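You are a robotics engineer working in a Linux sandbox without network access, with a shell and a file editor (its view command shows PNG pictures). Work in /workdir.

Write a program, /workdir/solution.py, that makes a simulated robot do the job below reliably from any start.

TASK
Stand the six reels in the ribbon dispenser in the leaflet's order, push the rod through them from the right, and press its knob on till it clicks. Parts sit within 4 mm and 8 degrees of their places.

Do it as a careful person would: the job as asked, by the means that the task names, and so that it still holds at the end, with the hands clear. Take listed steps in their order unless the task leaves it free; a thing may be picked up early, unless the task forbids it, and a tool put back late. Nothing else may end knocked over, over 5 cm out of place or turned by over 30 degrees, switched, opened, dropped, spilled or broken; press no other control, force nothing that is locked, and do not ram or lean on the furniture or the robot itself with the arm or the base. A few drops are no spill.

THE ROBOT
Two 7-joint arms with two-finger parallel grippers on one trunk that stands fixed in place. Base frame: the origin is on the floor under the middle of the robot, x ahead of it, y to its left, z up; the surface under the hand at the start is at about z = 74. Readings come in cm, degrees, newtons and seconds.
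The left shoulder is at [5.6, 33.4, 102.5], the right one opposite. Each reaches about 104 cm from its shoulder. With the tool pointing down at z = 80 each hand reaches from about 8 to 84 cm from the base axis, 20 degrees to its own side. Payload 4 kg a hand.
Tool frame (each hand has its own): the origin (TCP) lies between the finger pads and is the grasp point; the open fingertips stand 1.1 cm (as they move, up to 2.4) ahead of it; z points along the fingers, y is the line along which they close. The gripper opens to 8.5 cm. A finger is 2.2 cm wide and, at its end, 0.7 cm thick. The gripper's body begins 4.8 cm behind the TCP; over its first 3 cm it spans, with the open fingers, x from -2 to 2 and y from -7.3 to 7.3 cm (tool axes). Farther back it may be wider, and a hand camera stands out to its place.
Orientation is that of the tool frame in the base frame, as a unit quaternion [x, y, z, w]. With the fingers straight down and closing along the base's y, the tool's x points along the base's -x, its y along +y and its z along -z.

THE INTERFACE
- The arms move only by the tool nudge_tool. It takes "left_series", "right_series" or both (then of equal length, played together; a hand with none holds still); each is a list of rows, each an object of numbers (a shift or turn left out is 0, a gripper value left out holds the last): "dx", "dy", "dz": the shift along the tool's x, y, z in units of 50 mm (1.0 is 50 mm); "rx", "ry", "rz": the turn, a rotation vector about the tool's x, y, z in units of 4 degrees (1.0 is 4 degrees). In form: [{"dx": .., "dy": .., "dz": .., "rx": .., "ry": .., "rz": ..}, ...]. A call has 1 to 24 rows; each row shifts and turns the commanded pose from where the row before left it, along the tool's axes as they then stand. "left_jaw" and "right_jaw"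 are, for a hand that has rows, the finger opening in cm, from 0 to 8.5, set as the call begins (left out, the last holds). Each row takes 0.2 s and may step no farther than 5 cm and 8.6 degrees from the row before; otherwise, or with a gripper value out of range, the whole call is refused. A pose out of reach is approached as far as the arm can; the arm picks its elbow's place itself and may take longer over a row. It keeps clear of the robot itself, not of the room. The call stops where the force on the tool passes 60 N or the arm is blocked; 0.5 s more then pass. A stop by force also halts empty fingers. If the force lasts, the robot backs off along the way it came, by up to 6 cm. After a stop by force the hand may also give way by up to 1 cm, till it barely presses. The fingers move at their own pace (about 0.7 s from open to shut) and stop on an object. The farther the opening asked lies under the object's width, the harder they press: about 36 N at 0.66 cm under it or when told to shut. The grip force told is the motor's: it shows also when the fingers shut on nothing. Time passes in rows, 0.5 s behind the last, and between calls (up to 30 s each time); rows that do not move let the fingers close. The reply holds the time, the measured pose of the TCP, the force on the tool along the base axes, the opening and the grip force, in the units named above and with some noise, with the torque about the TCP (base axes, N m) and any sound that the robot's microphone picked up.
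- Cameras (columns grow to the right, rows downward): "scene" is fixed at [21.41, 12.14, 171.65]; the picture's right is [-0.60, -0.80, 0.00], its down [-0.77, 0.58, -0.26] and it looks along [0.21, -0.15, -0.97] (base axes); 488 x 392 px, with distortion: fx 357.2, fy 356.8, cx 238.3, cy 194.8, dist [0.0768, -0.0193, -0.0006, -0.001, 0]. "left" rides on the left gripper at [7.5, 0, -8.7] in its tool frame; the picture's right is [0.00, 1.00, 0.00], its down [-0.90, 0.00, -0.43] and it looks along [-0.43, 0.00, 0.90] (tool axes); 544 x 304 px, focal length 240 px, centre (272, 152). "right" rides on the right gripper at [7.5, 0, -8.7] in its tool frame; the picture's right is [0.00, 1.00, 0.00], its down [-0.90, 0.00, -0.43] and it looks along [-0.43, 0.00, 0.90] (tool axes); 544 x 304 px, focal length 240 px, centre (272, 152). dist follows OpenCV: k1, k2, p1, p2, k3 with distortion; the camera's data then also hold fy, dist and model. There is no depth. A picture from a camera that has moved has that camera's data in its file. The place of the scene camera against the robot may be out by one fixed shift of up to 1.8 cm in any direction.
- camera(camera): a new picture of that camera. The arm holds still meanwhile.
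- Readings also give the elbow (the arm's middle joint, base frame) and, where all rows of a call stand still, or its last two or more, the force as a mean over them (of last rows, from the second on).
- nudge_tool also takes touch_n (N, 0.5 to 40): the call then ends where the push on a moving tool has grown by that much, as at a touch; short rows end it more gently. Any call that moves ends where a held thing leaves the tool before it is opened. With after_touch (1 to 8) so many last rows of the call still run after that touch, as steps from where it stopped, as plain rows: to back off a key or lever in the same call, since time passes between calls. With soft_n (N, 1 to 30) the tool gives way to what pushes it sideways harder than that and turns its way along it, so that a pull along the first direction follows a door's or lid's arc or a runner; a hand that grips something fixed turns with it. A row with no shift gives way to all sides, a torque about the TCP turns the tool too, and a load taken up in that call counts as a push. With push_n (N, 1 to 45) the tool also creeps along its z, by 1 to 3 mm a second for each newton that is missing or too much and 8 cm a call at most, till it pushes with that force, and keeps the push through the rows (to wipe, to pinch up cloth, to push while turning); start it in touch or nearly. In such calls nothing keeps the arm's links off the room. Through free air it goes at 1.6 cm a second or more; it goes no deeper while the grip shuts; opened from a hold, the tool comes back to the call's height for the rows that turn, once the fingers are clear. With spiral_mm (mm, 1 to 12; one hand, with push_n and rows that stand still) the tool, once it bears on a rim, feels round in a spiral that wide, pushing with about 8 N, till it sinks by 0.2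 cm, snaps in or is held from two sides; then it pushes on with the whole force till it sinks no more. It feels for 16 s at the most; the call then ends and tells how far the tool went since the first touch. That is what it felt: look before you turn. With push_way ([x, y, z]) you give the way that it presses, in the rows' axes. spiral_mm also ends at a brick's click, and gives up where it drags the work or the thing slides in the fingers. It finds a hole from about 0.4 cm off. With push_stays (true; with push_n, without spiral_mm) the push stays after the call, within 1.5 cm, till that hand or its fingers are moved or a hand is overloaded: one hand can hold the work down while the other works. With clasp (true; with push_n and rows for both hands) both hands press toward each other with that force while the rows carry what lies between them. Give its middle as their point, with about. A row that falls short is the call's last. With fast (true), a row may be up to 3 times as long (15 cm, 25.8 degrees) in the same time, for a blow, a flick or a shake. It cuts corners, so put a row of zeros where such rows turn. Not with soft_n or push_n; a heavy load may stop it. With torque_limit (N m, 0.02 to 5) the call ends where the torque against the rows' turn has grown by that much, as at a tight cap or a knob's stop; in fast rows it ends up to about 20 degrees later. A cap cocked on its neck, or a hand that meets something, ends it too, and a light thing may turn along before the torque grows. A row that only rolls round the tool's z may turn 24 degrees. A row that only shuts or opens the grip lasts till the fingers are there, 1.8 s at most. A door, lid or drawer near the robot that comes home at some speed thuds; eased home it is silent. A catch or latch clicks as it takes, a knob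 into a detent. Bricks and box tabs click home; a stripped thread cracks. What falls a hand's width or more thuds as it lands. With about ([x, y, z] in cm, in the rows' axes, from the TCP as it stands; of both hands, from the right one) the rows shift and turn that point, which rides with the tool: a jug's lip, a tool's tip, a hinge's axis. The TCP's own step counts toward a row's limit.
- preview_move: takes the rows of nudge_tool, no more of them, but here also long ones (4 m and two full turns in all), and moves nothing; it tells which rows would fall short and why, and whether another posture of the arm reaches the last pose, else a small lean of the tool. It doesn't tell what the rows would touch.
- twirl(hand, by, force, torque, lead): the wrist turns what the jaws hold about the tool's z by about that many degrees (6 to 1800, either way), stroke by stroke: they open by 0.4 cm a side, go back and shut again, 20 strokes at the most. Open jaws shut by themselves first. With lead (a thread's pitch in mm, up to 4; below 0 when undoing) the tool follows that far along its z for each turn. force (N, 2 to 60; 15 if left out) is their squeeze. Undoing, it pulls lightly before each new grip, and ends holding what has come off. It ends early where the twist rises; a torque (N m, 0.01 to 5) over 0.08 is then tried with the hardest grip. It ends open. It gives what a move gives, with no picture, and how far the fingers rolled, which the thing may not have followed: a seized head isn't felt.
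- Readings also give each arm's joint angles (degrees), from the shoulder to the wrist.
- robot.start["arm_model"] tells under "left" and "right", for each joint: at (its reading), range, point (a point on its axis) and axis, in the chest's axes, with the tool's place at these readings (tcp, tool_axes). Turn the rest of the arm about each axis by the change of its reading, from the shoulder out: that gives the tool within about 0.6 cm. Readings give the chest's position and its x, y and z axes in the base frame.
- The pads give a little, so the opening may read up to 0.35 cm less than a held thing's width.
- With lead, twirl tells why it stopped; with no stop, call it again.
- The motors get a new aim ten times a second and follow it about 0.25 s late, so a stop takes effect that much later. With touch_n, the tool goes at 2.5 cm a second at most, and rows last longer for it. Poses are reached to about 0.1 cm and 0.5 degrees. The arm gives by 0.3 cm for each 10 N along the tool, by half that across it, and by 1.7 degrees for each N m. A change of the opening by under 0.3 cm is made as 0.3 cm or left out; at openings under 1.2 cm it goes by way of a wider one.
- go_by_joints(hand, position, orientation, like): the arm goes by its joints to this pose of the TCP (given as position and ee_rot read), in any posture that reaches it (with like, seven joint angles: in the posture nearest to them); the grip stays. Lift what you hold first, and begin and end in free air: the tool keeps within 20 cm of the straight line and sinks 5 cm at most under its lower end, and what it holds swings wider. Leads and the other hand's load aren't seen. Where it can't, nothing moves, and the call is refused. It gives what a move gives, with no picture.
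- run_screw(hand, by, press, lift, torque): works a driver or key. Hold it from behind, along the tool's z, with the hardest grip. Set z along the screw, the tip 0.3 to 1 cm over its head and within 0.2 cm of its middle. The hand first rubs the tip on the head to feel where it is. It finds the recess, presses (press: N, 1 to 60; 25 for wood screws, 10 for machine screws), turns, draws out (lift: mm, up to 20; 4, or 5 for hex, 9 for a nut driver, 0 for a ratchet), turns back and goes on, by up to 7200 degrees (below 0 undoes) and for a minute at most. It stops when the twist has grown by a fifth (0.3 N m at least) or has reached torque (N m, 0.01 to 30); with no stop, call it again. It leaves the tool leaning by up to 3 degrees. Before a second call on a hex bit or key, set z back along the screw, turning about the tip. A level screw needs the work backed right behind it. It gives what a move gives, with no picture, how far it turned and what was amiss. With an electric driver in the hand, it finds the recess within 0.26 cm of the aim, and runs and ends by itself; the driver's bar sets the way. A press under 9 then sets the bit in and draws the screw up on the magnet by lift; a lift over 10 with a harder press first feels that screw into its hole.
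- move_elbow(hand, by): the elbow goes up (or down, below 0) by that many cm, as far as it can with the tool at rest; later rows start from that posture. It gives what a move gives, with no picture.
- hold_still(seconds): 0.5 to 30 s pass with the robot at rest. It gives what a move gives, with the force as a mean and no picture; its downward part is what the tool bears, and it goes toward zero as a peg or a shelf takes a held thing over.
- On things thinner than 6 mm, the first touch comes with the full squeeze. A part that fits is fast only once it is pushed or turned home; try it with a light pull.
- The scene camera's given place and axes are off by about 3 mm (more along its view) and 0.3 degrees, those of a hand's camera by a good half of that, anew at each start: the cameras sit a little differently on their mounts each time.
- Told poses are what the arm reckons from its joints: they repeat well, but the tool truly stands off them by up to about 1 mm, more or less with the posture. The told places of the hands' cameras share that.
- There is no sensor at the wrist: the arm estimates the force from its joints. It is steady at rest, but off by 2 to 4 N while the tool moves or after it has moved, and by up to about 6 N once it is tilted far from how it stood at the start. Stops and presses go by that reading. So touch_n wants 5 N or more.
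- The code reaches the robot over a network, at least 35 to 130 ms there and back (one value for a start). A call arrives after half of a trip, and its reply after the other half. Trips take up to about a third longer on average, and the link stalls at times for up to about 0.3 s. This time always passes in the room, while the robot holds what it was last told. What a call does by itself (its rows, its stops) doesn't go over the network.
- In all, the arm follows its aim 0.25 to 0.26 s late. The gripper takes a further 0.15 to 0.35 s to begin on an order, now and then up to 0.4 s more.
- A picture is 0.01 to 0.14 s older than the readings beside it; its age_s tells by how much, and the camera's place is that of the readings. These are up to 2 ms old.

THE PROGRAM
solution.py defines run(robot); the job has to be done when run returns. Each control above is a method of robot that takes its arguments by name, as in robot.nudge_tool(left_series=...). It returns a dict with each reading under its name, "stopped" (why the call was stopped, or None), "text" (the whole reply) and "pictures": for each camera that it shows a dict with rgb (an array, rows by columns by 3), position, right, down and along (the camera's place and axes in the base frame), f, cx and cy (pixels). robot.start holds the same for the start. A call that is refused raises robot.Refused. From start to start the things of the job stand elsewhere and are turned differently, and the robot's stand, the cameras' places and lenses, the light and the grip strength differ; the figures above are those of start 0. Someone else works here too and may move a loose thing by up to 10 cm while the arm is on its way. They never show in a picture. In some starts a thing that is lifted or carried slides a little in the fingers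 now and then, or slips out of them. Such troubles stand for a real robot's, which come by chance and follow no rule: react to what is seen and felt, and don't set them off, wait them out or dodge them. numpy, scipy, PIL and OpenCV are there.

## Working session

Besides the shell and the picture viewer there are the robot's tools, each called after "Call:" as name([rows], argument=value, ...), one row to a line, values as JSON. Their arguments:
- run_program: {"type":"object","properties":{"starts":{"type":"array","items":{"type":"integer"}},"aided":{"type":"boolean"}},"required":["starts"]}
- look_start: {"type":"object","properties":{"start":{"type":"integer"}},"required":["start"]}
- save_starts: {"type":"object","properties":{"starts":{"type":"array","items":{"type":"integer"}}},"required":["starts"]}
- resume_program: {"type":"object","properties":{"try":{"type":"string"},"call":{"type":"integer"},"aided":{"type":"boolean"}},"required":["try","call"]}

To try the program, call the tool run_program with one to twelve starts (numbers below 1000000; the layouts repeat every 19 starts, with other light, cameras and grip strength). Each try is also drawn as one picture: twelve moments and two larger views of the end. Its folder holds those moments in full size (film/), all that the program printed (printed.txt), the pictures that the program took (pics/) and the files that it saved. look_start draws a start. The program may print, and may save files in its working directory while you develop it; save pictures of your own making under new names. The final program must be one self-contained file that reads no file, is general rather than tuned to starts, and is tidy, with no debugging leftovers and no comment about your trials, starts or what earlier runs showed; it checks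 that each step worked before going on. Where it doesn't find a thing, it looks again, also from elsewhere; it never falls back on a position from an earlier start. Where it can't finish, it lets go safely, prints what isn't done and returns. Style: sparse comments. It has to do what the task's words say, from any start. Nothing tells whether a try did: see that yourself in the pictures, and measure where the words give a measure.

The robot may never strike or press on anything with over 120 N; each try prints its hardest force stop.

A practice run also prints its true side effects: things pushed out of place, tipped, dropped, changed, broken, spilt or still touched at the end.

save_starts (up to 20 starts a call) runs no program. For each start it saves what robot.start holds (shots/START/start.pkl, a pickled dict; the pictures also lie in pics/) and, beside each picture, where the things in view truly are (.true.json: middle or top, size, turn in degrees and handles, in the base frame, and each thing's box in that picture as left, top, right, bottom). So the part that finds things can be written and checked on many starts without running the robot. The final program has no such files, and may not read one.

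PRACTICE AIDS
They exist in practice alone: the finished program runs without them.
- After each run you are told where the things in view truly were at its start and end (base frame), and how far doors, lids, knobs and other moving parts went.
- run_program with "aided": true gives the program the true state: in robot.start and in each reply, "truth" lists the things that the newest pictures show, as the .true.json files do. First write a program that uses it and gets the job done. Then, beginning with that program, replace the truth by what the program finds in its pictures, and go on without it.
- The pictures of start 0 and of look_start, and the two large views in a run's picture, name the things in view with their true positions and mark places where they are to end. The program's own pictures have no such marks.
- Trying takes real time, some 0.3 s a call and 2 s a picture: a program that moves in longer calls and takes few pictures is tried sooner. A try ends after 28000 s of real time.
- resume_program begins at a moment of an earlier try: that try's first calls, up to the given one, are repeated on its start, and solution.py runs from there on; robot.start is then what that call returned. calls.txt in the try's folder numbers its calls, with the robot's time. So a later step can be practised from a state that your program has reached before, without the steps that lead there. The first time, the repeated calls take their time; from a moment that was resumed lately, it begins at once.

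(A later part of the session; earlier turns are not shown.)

View /workdir/pics/m1.png

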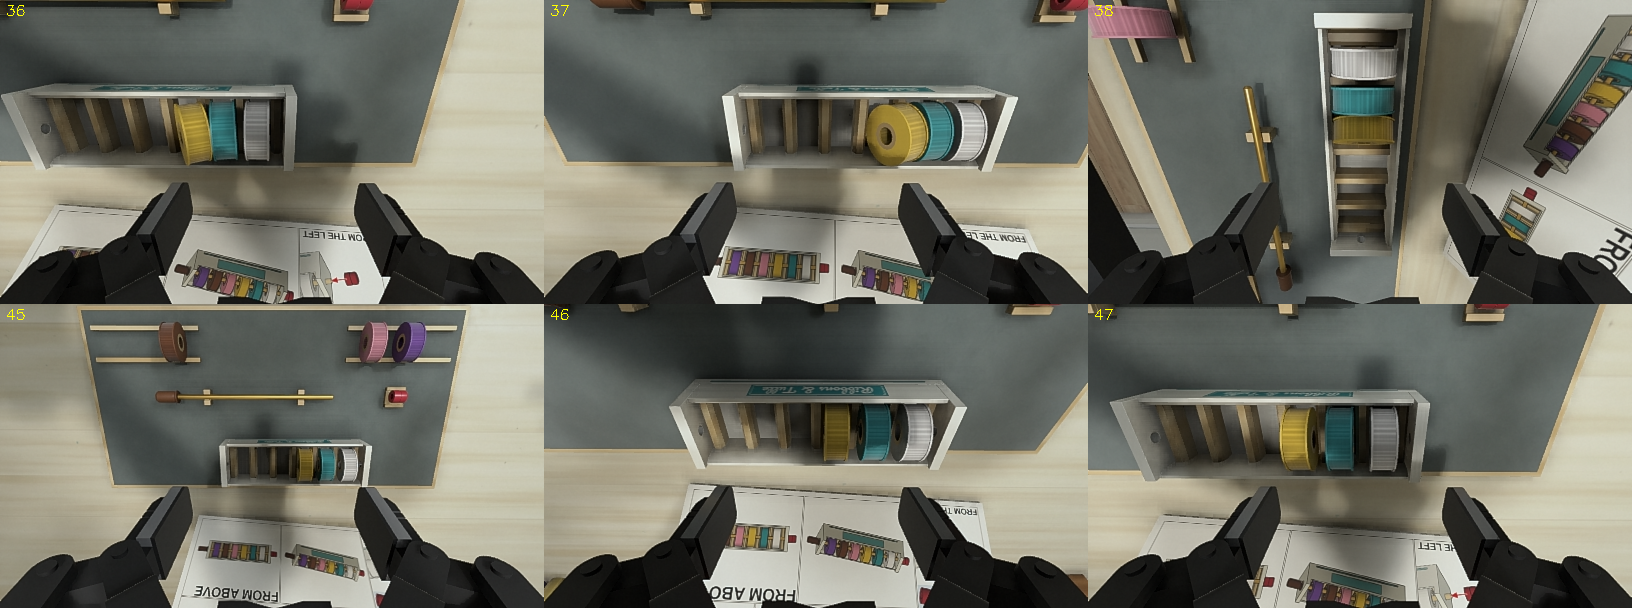

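```bash
cd /workdir && cat build.sh && wc -l src/*.py && cat src/c_job.py
```

```text
#!/bin/bash
cd /workdir
if [ "$1" = final ]; then cat src/a_vision.py src/b_motion.py src/c_job.py > solution.py; else cat src/a_vision.py src/b_motion.py src/c_job.py src/d_dev.py > solution.py; fi
python3 -c "import ast,sys; ast.parse(open('solution.py').read())" && python3 -c "import solution"
  568 src/a_vision.py
  198 src/b_motion.py
  626 src/c_job.py
   98 src/d_dev.py
   39 src/x_knob.py
   70 src/x_rod.py
 1599 total


REEL_GRIP = facing((0, 0, 2.8), 0)
KNOB_GRIP = facing((0, 0.4, fingertip(2) - 0.55), 270)
CRADLE_HEIGHT = 0.6
DROP = 1.0
TRIES = 5


class Job:
    def __init__(self, robot):
        self.rig = Rig(robot)
        self.left, self.right = self.rig.left, self.rig.right
        self.board = self.dispenser = self.order = None
        self.seen, self.handled, self.seated = {}, collections.Counter(), set()
        self.rod_in = self.threaded = self.snapped = False

    # Looking

    def look(self, hand):
        view = hand.view()
        hand.mat_chroma = view.balance(self.board, hand.mat_chroma)
        return view

    def park(self, hand):
        goal = facing((40, self.board[1, 3] + 43 * hand.sign, TABLE_Z + 28), 90 * hand.sign)
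        hand.unwind()
        if apart(hand.aim, goal)[0] > 1:
            hand.travel(goal, jaw=OPEN)

    def call_up(self, hand):
        """Make room for a hand, unless the other one is holding something."""
        if not hand.other.load:
            self.park(hand.other)
        hand.unwind()
        return hand

    def overviews(self, hand):
        """Pictures of the board, the first from over its middle."""
        for x, y, height in ((3, 0, 31), (3, 20, 27), (3, -15, 27), (-8, -10, 29), (-8, 20, 29), (12, 0, 29)):
            taken = carry(inverse(self.board), origin(hand.other.pose))[1]
            y = hand.sign * max(y, hand.sign * taken + 24)
            hand.travel(hand.easy(self.board @ shift(x, y), facing((0, 0, height), 0, 10)), jaw=OPEN)
            yield self.look(hand)

    def slot(self, index):
        return shift(0, (2.5 - index) * SLOT_PITCH)

    def contents(self):
        return [(SHAPES[self.order[index]], self.slot(index)) for index in self.seated]

    def loads(self):
        return [(SHAPES[hand.load], hand.held) for hand in (self.left, self.right) if hand.load in SHAPES]

    def assembly(self):
        return [(shape, self.dispenser @ pose) for shape, pose in [(DISPENSER, shift()), *self.contents()]]

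    def spot(self, view, name):
        if self.dispenser is not None:
            view.hide(carry(self.dispenser, np.vstack([solid.corners for solid in DISPENSER.solids])))
        if name == "rod":
            return find_rod(view, self.board)
        return find_round(view, SHAPES[name], self.board, CRADLE_HEIGHT * (name == "knob"))

    def search(self, hand, name):
        for view in self.overviews(self.call_up(hand)):
            pose = self.spot(view, name)
            if pose is not None:
                return pose
        raise Trouble(f"can't find the {name}")

    def search_dispenser(self, hand):
        """Find the dispenser anywhere on the board; returns the picture that shows it."""
        centre = carry(self.board, (5, 0, HOLE_HEIGHT))
        for count, view in enumerate(self.overviews(self.call_up(hand))):
            yaws = np.arange(-90, 90, 2.5) if count else np.arange(-30, 31, 2.5)
            pose, support = find_dispenser([view], centre, 26, yaws, self.contents(), (0,) if self.seated else (0, 180))
            if self.handled["dispenser"] and not self.seated:
                tilted, its_support = tilted_dispenser(view, pose)
                if tilt_of(tilted) > 4 and its_support > support + 0.08:
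                    pose, support = tilted, its_support
            if support > 0.68:
                self.dispenser = pose
                return view
        raise Trouble("can't find the dispenser")

    def track(self, views):
        """Bring the dispenser's pose up to date; returns how far it has moved, or None if it is lost."""
        pose, support = follow_dispenser(views, self.dispenser, self.contents(), self.loads())
        if support < 0.82:
            yaws = yaw_of(self.dispenser) + np.arange(-30, 31, 2.5)
            found = find_dispenser(views, origin(self.dispenser), 12, yaws, self.contents())
            if found[1] > support + 0.03:
                pose, support = found
        if support < 0.62:
            return None
        moved = max(apart(self.dispenser @ shift(0, y), pose @ shift(0, y))[0] for y in (HALF_LENGTH, -HALF_LENGTH))
        self.dispenser = pose
        return moved

    def hover(self, hand, aim):
        """Go to the pose that `aim` gives for the dispenser where it now is; returns the picture from there."""
        for _ in range(4):
            hand.travel(aim(), jaw=None if hand.load else OPEN)
            view = self.look(hand)
            moved = self.track([view])
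            if moved is None:
                if hand.load:
                    break
                self.search_dispenser(hand)
            elif moved < 1.5:
                return view
        raise Trouble("lost sight of the dispenser")

    def look_into(self, hand):
        return self.hover(self.call_up(hand), lambda: hand.easy(self.dispenser, facing((0, 0, 0), 0, -5) @ back(13)))

    def in_dispenser(self, point, margin):
        return np.all(abs(carry(inverse(self.dispenser), point)[:2]) < (HALF_WIDTH + margin, HALF_LENGTH + margin))

    # Getting ready

    def find_board(self):
        views = []
        for hand in (self.left, self.right):
            hand.calibrate(self.rig.reply["pictures"][hand.side])
            views.append(hand.view(self.rig.reply["pictures"][hand.side]))
        for hand in (self.left, self.right):
            hand.settle()
        for x, y in ((0, 0), (50, -15), (65, -15), (40, -15), (55, -35), (55, 5)):
            if x:
                self.right.travel(self.right.easy(shift(x, y, TABLE_Z), facing((0, 0, 33), 0)))
                views = views[-2:] + [self.right.view()]
            self.board, support = find_board(views, (50, -10, TABLE_Z + BOARD_HEIGHT))
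            if support > 0.5:
                view = next(self.overviews(self.call_up(self.right)))
                self.board, support = find_board([view], origin(self.board))
                if support > 0.5:
                    return
        raise Trouble("can't find the board")

    def read_leaflet(self):
        hand, readings = self.call_up(self.right), collections.Counter()
        for y, distance in ((-11, 16), (-2, 14), (-20, 14), (-11, 11), (7, 14), (-29, 14), (-2, 10), (-20, 10)):
            frame = self.board @ shift(24, y, 5.5)
            hand.travel(hand.easy(frame, facing((0, 0, 0), 0, -25) @ back(distance), (0, -20, 0)), jaw=OPEN)
            view = hand.view()
            view.chroma -= hand.mat_chroma
            order = read_order(view, frame[2, 3])
            if order:
                readings[tuple(order)] += 1
            if 2 in readings.values():
                break
        if not readings:
            raise Trouble("can't read the leaflet")
        self.order = max(readings, key=readings.get)

    def is_straight(self):
        place = inverse(self.board) @ self.dispenser
        return abs(yaw_of(place)) < 5 and tilt_of(place) < 3 and 4.5 < place[0, 3] < 12.6 and -8 < place[1, 3] < 14

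    def straighten(self):
        """Have the dispenser stand as in the leaflet: label to the front, with room at both ends."""
        hand = self.call_up(self.right)

        def toward(point):
            return self.dispenser @ spin(Z * 180 * (carry(inverse(self.dispenser), point)[0] > 0))

        for _ in range(5):
            view = self.hover(hand, lambda: hand.easy(toward(hand.shoulder * (1, 0, 0)), facing((0, 0, 0), 0, -15) @ back(12)))
            front = toward(origin(view.eye))
            self.dispenser = front @ spin(Z * 180 * (not labelled(view, front)))
            if self.is_straight():
                return
            place = inverse(self.board) @ self.dispenser
            flipped = abs(yaw_of(place)) > 90
            goal = self.board @ shift(np.clip(place[0, 3], 6.5, 10), np.clip(place[1, 3], -5, 11), HOLE_HEIGHT)
            grasp = self.dispenser @ facing((0, 0, -0.4), -90)
            if hand.stretch(grasp) > 1:
                goal = self.board @ shift(6.5, np.clip(place[1, 3], -5, 3), HOLE_HEIGHT) @ spin(Z * 180 * flipped)
                grasp = hand.easy(self.dispenser @ spin(Z * 180 * flipped), facing((0, 0, -0.4), -90), (35, 0, 0))
            self.take(hand, "dispenser", self.dispenser, grasp, OPEN, 2 * HALF_WIDTH)
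            way = [shift(0, 0, 0.8) @ pose for pose in (self.dispenser, goal)]
            if apart(self.dispenser, goal)[1] > 30 or apart(self.dispenser, goal)[0] > 5 or tilt_of(place) > 3:
                middle = carry(self.board, (4, np.clip(place[1, 3], -3, 3), HOLE_HEIGHT))
                way = [self.dispenser, placed(middle, yaw_of(self.dispenser)), placed(middle, yaw_of(goal)), goal]
                way = [shift(0, 0, 4.5) @ pose for pose in way]
            hand.go(*(pose @ inverse(hand.grip) for pose in way), step=2)
            hand.taken_at = goal @ inverse(hand.grip)
            self.set_down(hand)
            self.dispenser = goal
        raise Trouble("can't set the dispenser straight")

    # Handling

    def take(self, hand, name, pose, grasp, jaw, width, leeway=1.0):
        self.handled[name] += 1
        self.call_up(hand).travel(grasp @ back(4), jaw=jaw)
        if not hand.move(grasp, step=1, touch_n=8) and apart(hand.pose, grasp)[0] > 0.3 * leeway:
            hand.go(grasp @ back(4))
            raise Trouble(f"the fingers met something beside the {name}")
        hand.set_jaw(width - 0.8)
        print("   grip", name, hand.opening, hand.reading("grasp_force"))
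        if not -0.37 < hand.opening - width < 0.2 * leeway or hand.reading("grasp_force") < 12:
            self.release(hand, jaw)
            raise Trouble(f"missed the {name}")
        # The fingers have centred it and set it square.
        slip = origin(inverse(grasp) @ hand.pose) * (1, 0, 1)
        hand.load, hand.grip, hand.taken_at = name, shift(*-slip) @ inverse(grasp) @ pose, grasp

    def release(self, hand, jaw):
        hand.load = None
        hand.set_jaw(min(OPEN, jaw))
        hand.go(hand.aim @ back(4.5), step=2)

    def set_down(self, hand):
        hand.move(shift(0, 0, -0.1) @ hand.taken_at, step=1, touch_n=8)
        self.release(hand, hand.opening + 1.7)

    def put_back(self, hand):
        """Let go of whatever is held, where it is safe, and lift the hand."""
        with contextlib.suppress(Trouble):
            if hand.load == "rod" and self.rod_in or hand.load == "knob" and self.snapped:
                self.release(hand, 3.4)
            elif hand.load:
                hand.travel(shift(0, 0, 3) @ hand.taken_at)
        with contextlib.suppress(Trouble):
            if hand.load:
                self.set_down(hand)
        with contextlib.suppress(Trouble):
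            hand.move(shift(0, 0, max(0, TRAVEL_Z - hand.aim[2, 3])) @ hand.aim)

    def turn_over(self, name, pose):
        """Set a part that leans or lies on a face on its rim, in a free place of the board."""
        radius = SHAPES[name].parts[0].radius
        jaw, floor = 2 * radius + 1.2, ground(self.board, origin(pose)) - pose[2, 3]
        things = self.assembly() + [(SHAPES[other], at) for other, at in self.seen.items() if at is not None]
        yaws, grasps = np.arange(0, 360, 10) + 3 * self.handled[name], []

        def merit(hand, tool):
            outward = tool[:2, 2] @ unit(origin(tool) - hand.shoulder)[:2]
            return 4 * min(clearance(tool, jaw, things), 1.5) - max(hand.stretch(tool), -5) + 3 * outward

        for hand, yaw in itertools.product((self.right, self.left), yaws):
            frame = placed(origin(pose), yaw)
            x, skew, z = frame[:3, :3].T @ pose[:3, 1] * np.sign(pose[2, 1])
            turn = np.degrees(np.arctan2(z, x))
            if abs(skew) < 0.15 and turn < 96:
                lean = np.sin(np.radians(0.39 * turn))
                tip = min(0.9 * lean, radius - 1.1), 0, max(-0.8, floor + 0.3 + 1.1 * lean)
                grasp = frame @ facing(tip, 0, -0.39 * turn) @ back(fingertip(2 * radius))
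                grasps.append((merit(hand, grasp) - 15 * abs(skew), hand, grasp, spin(Y * turn) @ inverse(frame) @ grasp))
        for _, hand, grasp, relative in sorted(grasps, key=lambda option: -option[0])[:12]:
            way = [shift(0, 0, 10) @ grasp, grasp @ back(4), grasp, shift(0, 0, 10) @ grasp]
            if not self.call_up(hand).reaches(*way):
                continue
            places = [self.board @ placed((-9, y * hand.sign, radius), yaw) for y in (7, 2) for yaw in yaws[::2]]
            for place in sorted(places, key=lambda place: -merit(hand, place @ relative))[:6]:
                goal = place @ relative
                if hand.reaches(*way, shift(0, 0, 10) @ goal, goal, goal @ back(4.5)):
                    self.take(hand, name, pose, grasp, jaw, 2 * radius, leeway=2.5)
                    hand.travel(shift(0, 0, 2) @ goal, height=TABLE_Z + 13, step=3)
                    hand.taken_at = goal
                    self.set_down(hand)
                    self.seen[name] = place @ spin(Z * 90)
                    return
        raise Trouble(f"can't reach the fallen {name}")

    def close_in(self, hand, name, viewpoint):
        """Find a loose part and look at it from close by, till it is where it was expected."""
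        pose = self.seen.pop(name, None)
        for roll in (0, 0, 180, 180, 90):
            if pose is None:
                pose = self.search(hand, name)
            self.call_up(hand).travel(viewpoint(pose) @ spin(Z * roll), jaw=OPEN)
            view = self.look(hand)
            expected, pose = pose, self.spot(view, name)
            if pose is not None and apart(viewpoint(pose), viewpoint(expected))[0] < 2:
                return pose, view
        raise Trouble(f"can't get a good look at the {name}")

    # The reels

    def handiest(self, *poses):
        def effort(hand):
            across = max(-hand.sign * (pose[1, 3] - self.board[1, 3]) for pose in poses)
            return 1000 * (across > 27) + sum(max(0, hand.span(pose @ REEL_GRIP) - 58) ** 2 for pose in poses)

        return min((self.right, self.left), key=effort)

    def survey(self, name, point):
        """The pose of a reel that may have fallen, or None."""
        hand, views = self.call_up(self.left if point[1] > self.board[1, 3] + 8 else self.right), []
        for y, yaw in ((7, 0), (-7, 0), (0, 90 * hand.sign)):
            hand.travel(hand.easy(shift(*point), facing((0, y, 10.5), yaw)), jaw=OPEN)
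            views.append(self.look(hand))
        return find_fallen(views, SHAPES[name], point)

    def strayed(self, name):
        """The pose of a reel that has dropped into the dispenser, or None."""
< truncated lines 313-336 >
...l = self.locate_reel(name, goal)
            if reel is None:
                continue
            inside = self.in_dispenser(origin(reel), 0)
            if abs(rise_of(reel)) > (55 if inside else (35, 50, 15)[self.handled[name] // 2 % 3]):
                self.turn_over(name, reel)
                continue
            hand, grip = self.handiest(reel, goal), REEL_GRIP @ back(0.8 * inside)
            flip = 180 * (abs(wrap(yaw_of(reel) - 70 * hand.sign)) > 90)
            grasp = hand.easy(placed(origin(reel), yaw_of(reel), rise_of(reel)) @ spin(Z * flip), grip)
            jaw = REEL_WIDTH + (0.9 if inside or self.handled[name] % 3 == 2 else 2)
            self.take(hand, name, grasp @ inverse(grip), grasp, jaw, REEL_WIDTH)
            return hand
        raise Trouble(f"can't pick the {name} reel up")

    def stand_reel(self, index):
        name = self.order[index]
        hand = self.take_reel(name, self.dispenser @ self.slot(index))

        def over(height):
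            return hand.easy(shift(0, 0, height) @ self.dispenser @ self.slot(index), inverse(hand.grip))

        self.hover(hand, lambda: over(7))
        hand.go(over(6))
        # A reel that has slid down in the fingers meets the floor early.
        if not hand.move(over(DROP), step=1, touch_n=8) and apart(hand.pose, over(DROP))[0] > 1.4:
            raise Trouble(f"the {name} reel doesn't go into its slot")
        self.release(hand, REEL_WIDTH + 0.5)
        if not self.stands(hand, name, index):
            raise Trouble(f"the {name} reel doesn't stand in its slot")
        self.seated.add(index)

    def stands(self, hand, name, index):
        """Whether a reel stands in a slot. It is viewed aslant, so that an empty slot shows wood."""
        view = self.hover(hand, lambda: hand.easy(self.dispenser @ self.slot(index), shift(0, 5, 7.2) @ REEL_GRIP))
        return filled(view, name, self.dispenser @ self.slot(index)) > 0.65

    # The rod

    def watch(self, y, yaw):
        """Where the left hand looks at a point on the dispenser's axis."""
        return self.left.easy(self.dispenser @ shift(0, y), facing((0, 0, 0), yaw, -12, -8) @ back(9.5), (-30, -25, 0))

    def grip_rod(self, rod, support):
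        if support < 0.4:
            raise Trouble("can't see the rod well")
        point = carry(rod, -Y * (SHAFT_LENGTH + HANDLE_LENGTH - 1.5))
        depth = np.clip(point[2] - ground(self.board, point) - 0.5, 0.5, 1.2)
        relative = facing(carry(inverse(rod), point), -270, 0, 15) @ back(fingertip(2 * HANDLE_RADIUS) - depth)
        self.take(self.right, "rod", rod, rod @ relative, 3.5, 2 * HANDLE_RADIUS)

    def bring_rod(self):
        """Take the rod by its handle and hold it in front of the dispenser's right hole."""
        hand = self.right

        def viewpoint(pose, yaw=0):
            return hand.easy(shift(*carry(pose, -Y * 19)), facing((0, 0, 12), yaw))

        rod, view = self.close_in(hand, "rod", viewpoint)
        hand.travel(viewpoint(rod, -180))
        self.grip_rod(*fit([view, self.look(hand)], SHAPES["rod"], rod, [0.5, 0.5, 0.6, 2, 0, 2], WIDE,
                           blockers=self.assembly()))
        hand.go(shift(0, 0, self.dispenser[2, 3] + 4.5 - hand.held[2, 3]) @ hand.aim, step=1.5)
        self.hover(self.left, lambda: self.watch(0, 0) @ back(5))
        if not self.is_straight():
            raise Trouble("the dispenser has been moved")
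        hand.go(shift(0, 0, 4.5) @ self.rod_at(-HALF_LENGTH - 2.5), step=3)
        hand.go(self.rod_at(-HALF_LENGTH - 2.5), step=1.5)

    def retake_rod(self):
        """Grip the rod again where it sticks in the dispenser."""
        hand = self.call_up(self.right)
        views = [self.hover(hand, lambda: hand.easy(self.dispenser @ shift(0, -18), facing((0, 0, 14), yaw)))
                 for yaw in (0, -180)]
        starts = [self.dispenser @ placed(-Y * HALF_LENGTH, 0, rise) @ shift(0, depth)
                  for depth in np.arange(SHAFT_LENGTH, 0, -1) for rise in (0, 5, 10)]
        self.grip_rod(*best_fit(views, HANDLE, starts, [0.5, 0.6, 0.6, 2, 0, 1], WIDE, about=starts[0] @ shift(0, -26),
                                blockers=self.assembly()))
        hand.go(self.rod_at(self.along(hand)), step=0.5)
        if self.threaded:
            self.slide(hand, KNOB_SEAT - 0.05, touch_n=12)

    def rod_at(self, y):
        return self.right.easy(self.dispenser @ shift(0, y), inverse(self.right.grip))

    def along(self, hand):
        """How far the held thing's origin is along the dispenser's axis."""
        return carry(inverse(self.dispenser), origin(hand.held))[1]

    def measure_rod(self):
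        """Measure the held rod against the dispenser from two sides; returns how far its tip is off the axis."""
        left, views = self.left, []
        for yaw in (0, 180) if left.angles(left.aim)[0] < 90 else (180, 0):
            left.go(self.watch(-HALF_LENGTH, yaw))
            views.append(self.look(left))
        moved = self.track(views)
        if moved is None or moved > 2:
            raise Trouble("the dispenser isn't where it was")
        for view in views:
            pose, _ = fit([view], DISPENSER, self.dispenser, [0.1] * 6, (2, 1.5, 1.2), view.eye, self.assembly()[1:])
            view.eye = self.dispenser @ inverse(pose) @ view.eye
        starts = [self.right.pose @ spin(Y * droop) @ self.right.grip for droop in (0, -2, 2, -4, 4, -6, 6)]
        rod, support = best_fit(views, SHAFT, starts, [0.5, 0.3, 0.5, 2, 0, 2], WIDE,
                                blockers=self.assembly())
        r = inverse(self.dispenser) @ rod
        print("   rod to dispenser", origin(r), yaw_of(r), rise_of(r), support, "change", origin(inverse(self.right.held) @ rod))
        if support < 0.4:
            raise Trouble("can't see the rod's tip")
        self.right.grip = inverse(self.right.pose) @ rod
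        return np.hypot(*carry(inverse(self.dispenser), origin(rod))[::2])

    def aim_rod(self, y, slant):
        """Lay the rod along the dispenser's axis, turned by `slant`, with its tip at y."""
        hand, axis = self.right, (self.dispenser @ spin(slant))[:3, 1]
        for _ in range(8):
            skew = np.degrees(np.cross(hand.held[:3, 1], axis))
            if hand.held[:3, 1] @ axis < 0.96:
                raise Trouble("the rod lies askew in the hand")
            if np.linalg.norm(skew) < 0.15:
                break
            pivot, gain = origin(hand.held), 1 if np.linalg.norm(skew) > 0.6 else 0.6
            error = carry(self.dispenser, Y * y) - pivot
            hand.move(shift(*pivot + gain * error) @ spin(gain * skew) @ shift(*-pivot) @ hand.aim, step=1)
        hand.trim(carry(self.dispenser, Y * y), 0.04)
        r = inverse(self.dispenser) @ hand.held
        print("   aimed", _, origin(r), yaw_of(r), rise_of(r))

    def slide(self, hand, y, **options):
        """Move the held thing's origin along the dispenser's axis to y."""
        hand.move(shift(*self.dispenser[:3, 1] * (y - self.along(hand))) @ hand.aim, step=0.5, **options)

    def feed_rod(self, y):
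        """Push the tip on to y; tells whether it got there without shoving the dispenser."""
        self.slide(self.right, y, touch_n=12)
        before = self.dispenser
        if self.track([self.look(self.left)]) is None:
            raise Trouble("lost sight of the dispenser")
        self.dispenser = before @ shift(0, (inverse(before) @ self.dispenser)[1, 3])
        print("   fed", y, self.along(self.right))
        return self.along(self.right) > y - 0.45

    def thread_rod(self):
        left, right, door = self.left, self.right, -HALF_LENGTH - 0.8
        for slant in np.array([0 * X, 0 * X, X, -X, Z, -Z]) * 0.6:
            if self.rod_in:
                self.slide(right, door)
                self.rod_in = False
            for _ in range(4):
                on_aim = self.measure_rod() < 0.15 and abs(self.along(right) - door) < 0.5
                self.aim_rod(door, slant)
                if on_aim:
                    break
            self.rod_in = True
            if self.feed_rod(-HALF_LENGTH + 1):
                left.go(self.watch(6, 180 * (left.angles(left.aim)[0] > 90)))
                if all(self.feed_rod(y) for y in (-4, 3, 10.2, 11.9)):
                    self.slide(right, KNOB_SEAT - 0.05, touch_n=12)
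                    self.threaded = True
                    return
        self.slide(right, -HALF_LENGTH - 2.5)
        self.rod_in = False
        raise Trouble("the rod doesn't go through")

    # The knob

    def take_knob(self):
        hand, heading = self.left, yaw_of(self.board)

        def viewpoint(pose, yaw=90):
            return hand.easy(placed(origin(pose), heading), facing((0, 0, 8), yaw))

        for _ in range(4):
            knob, view = self.close_in(hand, "knob", viewpoint)
            views = [view]
            for yaw in (180, 270 if hand.angles(hand.aim)[0] < 180 else 90):
                hand.go(viewpoint(knob, yaw))
                views.append(self.look(hand))
            starts = [placed(origin(knob), heading + yaw) for yaw in range(-90, 90, 30)] + [placed(origin(knob), 0, 90)]
            knob, support = best_fit(views, SHAPES["knob"], starts, [0.4, 0.4, 0.4, 3, 0, 6], WIDE, blockers=self.assembly())
            print("   knob", knob, support, bore_shade(views, knob), bore_shade(views, knob @ spin(Z * 180)))
            if support < 0.5:
                break
            if abs(rise_of(knob)) > 45:
                self.turn_over("knob", knob)
            elif abs(wrap(yaw_of(knob) - heading, 0, 180)) > 20:
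                self.seen["knob"], heading = knob, wrap(yaw_of(knob), 0, 180)
            else:
                knob = max((knob, knob @ spin(Z * 180)), key=lambda pose: bore_shade(views, pose))
                self.take(hand, "knob", knob, knob @ KNOB_GRIP, 3.4, 2 * KNOB_RADIUS)
                return
        raise Trouble("can't see the knob well")

    def knob_in_hand(self, view):
        """Where the held knob is seen, in the tool frame."""
        starts = [self.left.held @ shift(0, y, z) for y in (0, -0.25, 0.25, -0.5) for z in (0, -0.25)]
        pose, support = best_fit([view], BARE_KNOB, starts, [0.05, 0.3, 0.3, 0, 0, 0])
        print("   knob in hand", origin(inverse(self.left.held) @ pose), support)
        if support < 0.6:
            raise Trouble("the knob doesn't sit well in the hand")
        return carry(inverse(self.left.pose), origin(pose))

    def tip_aside(self, view):
        """How far to the side of the dispenser's axis the rod's tip is seen."""
        starts = [self.dispenser @ shift(x, self.along(self.right) + y) for x in (0, -0.35, 0.35) for y in (0, -0.3)]
        pose, support = best_fit([view], TIP, starts, [0.4, 0.4, 0, 0, 0, 0], (5, 4, 3, 2))
        print("   tip", origin(inverse(self.dispenser) @ pose), support)
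        return carry(inverse(self.dispenser), origin(pose))[0] * (support > 0.5)

    def press_knob(self):
        hand, axis = self.left, self.dispenser[:3, 1]

        def knob_at(y):
            return hand.easy(self.dispenser @ shift(0, y), inverse(hand.grip))

        def gap():
            return self.along(hand) - self.along(self.right)

        self.take_knob()
        seen_at = self.knob_in_hand(self.look(hand))
        hand.travel(knob_at(KNOB_SEAT + 4), height=TABLE_Z + 12, step=3)
        for x, z in ((0, 0.1), (0, 0.3), (0, -0.1), (0, 0.5), (0, -0.3), (0.2, 0.1), (-0.2, 0.1)):
            tip = self.along(self.right)
            hand.go(knob_at(tip + 2.7))
            view = self.look(hand)
            slid = self.knob_in_hand(view) - seen_at
            if np.linalg.norm(slid) > 0.14:
                hand.grip, seen_at = shift(*slid) @ hand.grip, seen_at + slid
            x += self.tip_aside(view)
            hand.go(knob_at(tip + 1.7))
            hand.trim(carry(self.dispenser, (x, tip + 1.7, z)), 0.04)
            self.slide(hand, tip + 0.25, touch_n=6)
            print("   knob on", x, z, gap(), hand.reading("force"))
            if gap() > 0.65:
                continue
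            start = hand.aim
            self.rig.heard.clear()
            while np.dot(hand.reading("force"), axis) < 32 and gap() > -1 and apart(start, hand.aim)[0] < 5:
                hand.move(shift(*-0.4 * axis) @ hand.aim, step=0.25)
                print("   press", hand.reading("force"), gap(), self.rig.heard)
                self.snapped = any("snap" in sound or "click" in sound for sound in self.rig.heard)
                if self.snapped:
                    break
            hand.move(start, step=0.5)
            if self.snapped:
                return
        raise Trouble("the knob doesn't click on")

    # The whole job

    def work(self):
        if self.board is None:
            self.find_board()
        if self.order is None:
            self.read_leaflet()
        if not self.rod_in:
            view = self.search_dispenser(self.right)
            self.seen = {name: self.spot(view, name) for name in SHAPES}
            self.straighten()
            for index in sorted(set(range(6)) - self.seated):
                self.stand_reel(index)
            self.bring_rod()
        elif not self.right.load:
            self.retake_rod()
        if not self.threaded:
            self.thread_rod()
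        self.press_knob()

    def inspect(self):
        """Which parts are not seen in their places."""
        view = self.look_into(self.left)
        parts = [(f"the {name} reel", name, self.slot(index), 2.5) for index, name in enumerate(self.order)]
        parts += [("the rod", "brown", shift(0, -HALF_LENGTH - 1.9), HANDLE_RADIUS),
                  ("the knob", "red", shift(0, KNOB_SEAT + 0.3), KNOB_RADIUS)]
        print("   inspect", np.array([filled(view, tint, self.dispenser @ pose, radius) for name, tint, pose, radius in parts]))
        return [name for name, tint, pose, radius in parts if filled(view, tint, self.dispenser @ pose, radius) < 0.4]

    def undone(self):
        steps = [(f"the reel for slot {index + 1}", index in self.seated) for index in range(6)]
        return [name for name, done in (*steps, ("the rod", self.threaded), ("the knob", self.snapped)) if not done]


def run(robot):
    job, setbacks = Job(robot), collections.Counter()
    while job.undone() and setbacks[len(job.undone())] < TRIES:
        try:
            job.work()
        except Trouble as trouble:
            print(f"Setback: {trouble}.")
            setbacks[len(job.undone())] += 1
            job.put_back(job.left)
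            if not job.rod_in:
                job.put_back(job.right)
    for hand in (job.left, job.right):
        job.put_back(hand)
    undone = job.undone()
    try:
        undone = undone or job.inspect()
        if job.board is not None:
            for hand in (job.left, job.right):
                job.park(hand)
    except Trouble as trouble:
        print(f"Last look: {trouble}.")
    print("Not done: " + ", ".join(undone) + "." if undone else "Done.")
```

```bash
cd /workdir && sed -n 308,340p src/c_job.py; cat src/b_motion.py; cat src/d_dev.py; cat plan.py
```

```text
        return next((self.survey(name, point) for point in points if self.in_dispenser(point, 3)), None)

    def locate_reel(self, name, goal):
        if self.seen.get(name) is None:
            if self.handled[name] and (reel := self.strayed(name)) is not None:
                return reel
            self.seen[name] = self.search(self.right, name)
        if self.handled[name] or abs(rise_of(self.seen[name])) > 30:
            return self.survey(name, origin(self.seen.pop(name)))
        hand = self.handiest(self.seen[name], goal)
        reel, _ = self.close_in(hand, name, lambda pose: hand.easy(shift(*origin(pose)), REEL_GRIP @ back(6.7)))
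        return reel if abs(rise_of(reel)) < 12 else self.survey(name, origin(reel))

    def take_reel(self, name, goal):
        """Returns the hand that holds it."""
        for _ in range(4):
            reel = self.locate_reel(name, goal)
            if reel is None:
                continue
            inside = self.in_dispenser(origin(reel), 0)
            if abs(rise_of(reel)) > (55 if inside else (35, 50, 15)[self.handled[name] // 2 % 3]):
                self.turn_over(name, reel)
                continue
            hand, grip = self.handiest(reel, goal), REEL_GRIP @ back(0.8 * inside)
            flip = 180 * (abs(wrap(yaw_of(reel) - 70 * hand.sign)) > 90)
            grasp = hand.easy(placed(origin(reel), yaw_of(reel), rise_of(reel)) @ spin(Z * flip), grip)
            jaw = REEL_WIDTH + (0.9 if inside or self.handled[name] % 3 == 2 else 2)
            self.take(hand, name, grasp @ inverse(grip), grasp, jaw, REEL_WIDTH)
            return hand
        raise Trouble(f"can't pick the {name} reel up")

    def stand_reel(self, index):
        name = self.order[index]


DOWN = spin(Y * 180)
WRIST_BACK, WRIST_REACH = 31.0, (28.0, 70.0)
POSTURE = [0, 15, 0, 90, 0, 80, 90]
TRAVEL_Z = TABLE_Z + 15
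OPEN = 8.5


class Trouble(Exception):
    """A step that did not work."""


def facing(point, yaw, pitch=0.0, lean=0.0):
    """A tool pose: fingers down and rolled by `yaw`, then swung round y by `pitch` and round x by `lean`."""
    return shift(*point) @ spin((lean, pitch, 0)) @ spin(Z * yaw) @ DOWN


def back(distance):
    return shift(0, 0, -distance)


def apart(a, b):
    """The distance and the angle between two poses."""
    between = inverse(a) @ b
    return np.linalg.norm(origin(between)), np.linalg.norm(rotvec_of(between))


def clearance(tool, opening, things):
    """Roughly, the least distance from a hand to some shapes at their poses."""
    points = np.vstack([carry(inverse(tool) @ pose, part.outline(Z * 100)[0])
                        for shape, pose in things for part in shape.parts])
    balls = [((0, s * (opening / 2 + out), z), radius) for s in (1, -1)
             for out, z, radius in ((0.4, 1, 0.9), (0.5, -1, 1.1), (1.7, -3.5, 2))]
    balls += [((7.5, 0, -9.5), 3), ((0, 0, -7), 4), ((0, 0, -12), 4.5), ((0, 0, -18), 5)]
    return min(np.linalg.norm(points - centre, axis=1).min() - radius for centre, radius in balls)


class Rig:
    def __init__(self, robot):
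        self.robot, self.reply, self.heard = robot, robot.start, []
        self.left, self.right = Hand(self, "left"), Hand(self, "right")

    def nudge(self, **arguments):
        try:
            self.reply = self.robot.nudge_tool(**arguments)
        except self.robot.Refused as refusal:
            raise Trouble(f"a move was refused: {refusal}") from refusal
        self.heard += [line for line in self.reply["text"].splitlines() if line.startswith("heard")]

    def check_loads(self):
        for hand in (self.left, self.right):
            told = f"({hand.side} hand): the held thing left" in (self.reply["stopped"] or "")
            if hand.load and (told or hand.opening < hand.jaw + 0.2):
                name, hand.load = hand.load, None
                raise Trouble(f"the {name} has slipped out of the {hand.side} hand")


class Hand:
    def __init__(self, rig, side):
        self.rig, self.side, self.sign = rig, side, 1 if side == "left" else -1
        self.shoulder = np.array(rig.reply["chest position"]) + rig.reply["arm_model"][side]["point"][1]
        self.aim, self.mount, self.mat_chroma = self.pose, MOUNT, np.array([0, -0.06])
        # What it holds, that thing's pose in the tool frame, and the tool's pose when taking it.
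        self.load = self.grip = self.taken_at = None
        self.jaw = OPEN

    def reading(self, name):
        return self.rig.reply[f"{self.side}_{name}"]

    @property
    def pose(self):
        return shift(*self.reading("position")) @ spin(Rotation.from_quat(self.reading("ee_rot")).as_rotvec(True))

    @property
    def opening(self):
        return self.reading("opening")

    @property
    def other(self):
        return self.rig.right if self is self.rig.left else self.rig.left

    @property
    def held(self):
        return self.pose @ self.grip

    def calibrate(self, picture):
        """Find how the camera sits on the hand from the open fingers in its picture."""
        view = View(picture, np.eye(4), MOUNT, self.opening)
        view.free[:] = 1
        pads, support = fit([view], PADS, np.eye(4), [0.12, 0.12, 0.17, 0.1, 0.1, 0.1], WIDE, MOUNT)
        if support > 0.6:
            self.mount = inverse(pads) @ MOUNT

    def view(self, picture=None):
        picture = picture or self.rig.robot.camera(camera=self.side)["pictures"][self.side]
        return View(picture, self.pose, self.mount, self.opening)

    def angles(self, pose):
        """The inverse of `facing`, with the yaw inside this wrist's range."""
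        swing = unit(np.cross(-Z, pose[:3, 2])) * np.degrees(np.arccos(np.clip(-pose[2, 2], -1, 1)))
        return np.array([wrap(yaw_of(spin(-swing) @ pose), 140 * self.sign), swing[1], swing[0]])

    def span(self, pose):
        return np.linalg.norm(carry(pose, -Z * WRIST_BACK) - self.shoulder)

    def stretch(self, pose):
        """How far the wrist would be outside its easy reach."""
        return max(WRIST_REACH[0] - self.span(pose), self.span(pose) - WRIST_REACH[1])

    def easy(self, frame, relative, swing=(0, -40, 0)):
        """`frame @ relative`, swung round the frame by as little of `swing` as the reach allows."""
        poses = [frame @ spin(np.multiply(swing, share)) @ relative for share in sorted(np.linspace(-1, 1, 21), key=abs)]
        return next((pose for pose in poses if self.stretch(pose) <= 0), min(poses, key=self.stretch))

    def settle(self):
        """Take up the posture, elbow up, in which the wrist has the range that `angles` assumes."""
        for x, y, z in ((40, 30, 30), (44, 24, 34), (36, 36, 38), (46, 36, 28)):
            goal = facing((x, y * self.sign, TABLE_Z + z), 90 * self.sign)
            try:
                self.rig.reply = self.rig.robot.go_by_joints(
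                    hand=self.side, position=origin(goal).tolist(), like=POSTURE,
                    orientation=Rotation.from_matrix(goal[:3, :3]).as_quat().tolist())
            except self.rig.robot.Refused:
                continue
            self.aim = self.pose
            if np.allclose(self.reading("joint angles"), POSTURE, atol=90):
                return

    def unwind(self):
        """Take up that posture again if a steep tilt has turned the wrist over."""
        *_, roll, bend, _ = self.reading("joint angles")
        if not self.load and (bend < 0 or abs(roll) > 120):
            self.move(shift(0, 0, max(0, TABLE_Z + 28 - self.aim[2, 3])) @ self.aim)
            self.settle()

    def path(self, goals, step, swing):
        """Poses from the commanded one through the goals, at most a step and a swing apart."""
        path = [self.aim]
        for goal in goals:
            start, way = origin(path[-1]), origin(goal) - origin(path[-1])
            angles, turn = self.angles(path[-1]), self.angles(goal) - self.angles(path[-1])
            count = int(max(np.linalg.norm(way) / step, np.linalg.norm(turn) / swing)) + 1
            path += [facing(start + way * k / count, *(angles + turn * k / count)) for k in range(1, count + 1)]
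        return path

    def series(self, path):
        steps = [inverse(a) @ b for a, b in zip(path[:24], path[1:25])]
        rows = [np.r_[origin(step) / 5, rotvec_of(step) / 4].tolist() for step in steps]
        return {f"{self.side}_series": [dict(zip(("dx", "dy", "dz", "rx", "ry", "rz"), row)) for row in rows]}

    def reaches(self, *goals):
        try:
            return "every row is in reach" in self.rig.robot.preview_move(**self.series(self.path(goals, 25, 45)))["text"]
        except self.rig.robot.Refused:
            return False

    def move(self, *goals, jaw=None, step=4.5, rest=2, **options):
        """Go through the goals; tells whether nothing stopped the move."""
        path = self.path(goals or [self.aim], step, 7.5)
        path += path[-1:] * rest
        if jaw is not None:
            options[f"{self.side}_jaw"] = self.jaw = jaw
        while len(path) > 1:
            self.rig.nudge(**self.series(path), **options)
            stopped, path = self.rig.reply["stopped"], path[min(24, len(path) - 1):]
            self.aim = self.pose if stopped else path[0]
            self.rig.check_loads()
            if stopped:
                return False
        return True

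    def set_jaw(self, opening):
        self.move(jaw=opening, rest=0)

    def go(self, *goals, **options):
        """A move through free air that has to arrive."""
        for _ in range(3):
            if not self.move(*goals, **options):
                raise Trouble(f"the {self.side} hand was stopped: {self.rig.reply['stopped']}")
            distance, angle = apart(self.pose, goals[-1])
            if distance < 0.3 and angle < 1.2:
                return
            self.aim, goals = self.pose, goals[-1:]
        raise Trouble(f"the {self.side} hand can't reach {origin(goals[-1]).round()}")

    def travel(self, goal, height=TRAVEL_Z, **options):
        """Go to a pose by way of a height that clears everything on the board."""
        lifted = [shift(0, 0, max(0, height - pose[2, 3])) @ pose for pose in (self.aim, goal)]
        self.go(*lifted, goal, **options)

    def trim(self, point, within):
        """Shift the hand till the held thing's origin is on a point."""
        for _ in range(6):
            error = point - origin(self.held)
            if np.hypot(error[0], error[2]) < within:
                break
            self.move(shift(*0.6 * error) @ self.aim)


# ---- development tail ----
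import pickle as _pk, time as _time, traceback as _tb
np.set_printoptions(suppress=True, precision=2, linewidth=200)
_run, _log, _T, _job = run, [], {}, [None]
def _f(x):
    if isinstance(x, np.ndarray) and x.shape == (4, 4): return f"{origin(x)} yaw {yaw_of(x):.1f} rise {rise_of(x):.1f}"
    if isinstance(x, (tuple, list)): return "(" + ", ".join(map(_f, x)) + ")"
    if isinstance(x, (float, np.floating)): return f"{x:.2f}"
    if isinstance(x, Hand): return x.side
    if isinstance(x, View): return f"v{x.n}"
    return str(x) if not callable(x) else ""
import builtins as _b
_out = []
def print(*a):
    line = " ".join(_f(x) for x in a); _out.append(line)
    if not line.startswith((" ", "[")): _b.print(f"{_calls[0]}:", line)
def _true(key):
    for n, t in _T.items():
        if key in n and "leaflet" not in n and not (key == "rod" and "knob" in n) and not (key == "dispenser" and "rod" in n): return f"TRUE {t['centre']} {t['yaw']} {t['tilt']}"
    return ""
def _wrap(owner, name, show=None):
    old = getattr(owner, name) if owner else globals()[name]
    def new(*a, **k):
        if show is None: print(f"[{_calls[0]}] {name}", *a[1:3])
        r = old(*a, **k)
        if show: print(f"   {name}", *show(a, r))
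        return r
    setattr(owner, name, new) if owner else globals().__setitem__(name, new)
_calls = [0]
class _Robot:
    def __init__(s, r): s.r = r; s.start = r.start; s.Refused = r.Refused
    def __getattr__(s, n):
        f = getattr(s.r, n)
        def g(**k):
            _calls[0] += 1
            r = f(**k)
            for t in r.get("truth", None) or []: _T[t["name"]] = t
            extra = [l for l in r["text"].split("\n") if l.startswith(("heard", "stopped")) or "short" in l]
            if extra: _out.append(f"      !{_calls[0]} {[e[:190] for e in extra]} {r.get('left_joint angles')} {r.get('right_joint angles')}")
            return r
        return g
_view = Hand.view
def _v(self, picture=None):
    picture = picture or self.rig.robot.camera(camera=self.side)["pictures"][self.side]
    v = _view(self, picture); v.n = len(_log); j = _job[0]
    _log.append(dict(pic=dict(rgb=cv2.imencode(".png", np.asarray(picture["rgb"]))[1], f=picture["f"], cx=picture["cx"], cy=picture["cy"]), tool=self.pose, mount=self.mount, opening=self.opening, side=self.side, joints=self.reading("joint angles"), mat=self.mat_chroma, call=_calls[0],
                     truth=dict(_T), board=j.board, dispenser=j.dispenser, seated=set(j.seated), order=j.order, held={h.side: (h.load, h.held) for h in (j.left, j.right) if h.load}))
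    return v
Hand.view = _v
_init = Job.__init__
def _i(self, robot): _job[0] = self; _init(self, robot)
Job.__init__ = _i
for _n in ("read_leaflet", "straighten", "stand_reel", "thread_rod", "bring_rod", "retake_rod", "turn_over", "inspect", "take_knob", "press_knob", "search", "search_dispenser", "take", "put_back"):
    if hasattr(Job, _n): _wrap(Job, _n)
_wrap(Job, "spot", lambda a, r: (a[1], a[2], r, _true(a[2])))
_wrap(Hand, "settle")
_wrap(Job, "survey", lambda a, r: (a[1], r, _true(a[1])))
_wrap(None, "find_board", lambda a, r: (a[0], r, _true("board")))
_wrap(None, "find_dispenser", lambda a, r: (a[0], r, _true("dispenser")))
_wrap(None, "follow_dispenser", lambda a, r: (a[0], r, _true("dispenser")))
_wrap(None, "read_order", lambda a, r: (a[0], r))
# scenario: (load, nth move while holding it, share of the way, tilt before letting go)
_plan, _count, _move = [], collections.Counter(), Hand.move
def _m(self, *goals, **k):
    if self.load: _count[self.load] += 1
    for name, n, share, tilt in _plan:
        if name == self.load and (_count[name] == n or isinstance(n, float) and (name, n) not in _count and _job[0].rod_in and _job[0].along(self) > n):
            _count[name, n] = 1
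            path = self.path(goals or [self.aim], 1, 3)
            _move(self, *path[1:max(2, int(len(path) * share))][::3], path[max(1, int(len(path) * share) - 1)], rest=0)
            if tilt == "lose":
                print("DROP", name, self.held); self.load = None; self.set_jaw(3.5); _move(self, self.aim @ back(4)); raise Trouble("emulated loss")
            if isinstance(tilt, tuple): _move(self, shift(*tilt) @ self.aim)
            elif tilt:
                c = origin(self.held); _move(self, shift(*c) @ spin(self.held[:3, 0] * tilt) @ shift(*-c) @ self.aim)
            print("DROP", name, self.held)
            jaw = self.jaw; s = self.series([self.aim, self.aim])
            self.rig.nudge(**s, **{self.side + "_jaw": min(8.5, jaw + 2.5)}); self.rig.nudge(**s, **{self.side + "_jaw": jaw})
            self.rig.check_loads()
    return _move(self, *goals, **k)
Hand.move = _m
_PLANS = {}
def run(robot):
    for t in robot.start.get("truth", []):
        if "board" in t["name"]: _plan.extend(next((p for c, p in _PLANS.items() if np.allclose(c, t["centre"][:2], atol=0.25)), []))
    t0 = _time.process_time()
    try: _run(_Robot(robot))
    except Exception: _b.print(_tb.format_exc())
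    finally:
        if "truth" in robot.start:
            for t in robot.camera(camera="scene")["truth"]: _T[t["name"]] = t
            d = _T["ribbon dispenser"]; D = inverse(placed((*d["centre"][:2], 78.5), d["yaw"] + 90))
            got = np.array([carry(D, t["centre"]) for k in (*(c + " " for c in ("white", "teal", "yellow", "pink", "brown", "purple")), "dispenser rod", "rod knob") for n, t in _T.items() if n.startswith(k)])
            want = np.outer([8.5, 5.1, 1.7, -1.7, -5.1, -8.5, -1.2, 12.8], Y)
            _b.print("GOOD" if got.shape == want.shape and abs(got - want).max() < 0.5 else "BAD", "knob-rod", round(np.linalg.norm(got[-1] - got[-2]), 2), end=" ")
        _pk.dump(_log, open("views.pkl", "wb")); open("log.txt", "w").write("\n".join(_out) + "\n"); _b.print("cpu", round(_time.process_time() - t0), "views", len(_log), "END", "snapped" if _job[0].snapped else "NOT DONE")
import sys,re,json,glob
def centre(k):
    for f in glob.glob(f'/workdir/shots/{k%19}/pics/*.true.json')+glob.glob(f'/workdir/shots/{k%19+19}/pics/*.true.json'):
        j=json.load(open(f)); j=j if isinstance(j,list) else j.get('things',j)
        for t in j:
            if 'board' in t['name']: return tuple(t['centre'][:2])
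p={centre(k):v for k,v in eval(sys.argv[1]).items()}
s=open('/workdir/solution.py').read().replace('_PLANS = {}','_PLANS = '+repr(p)); open('/workdir/solution.py','w').write(s); print(p)
```

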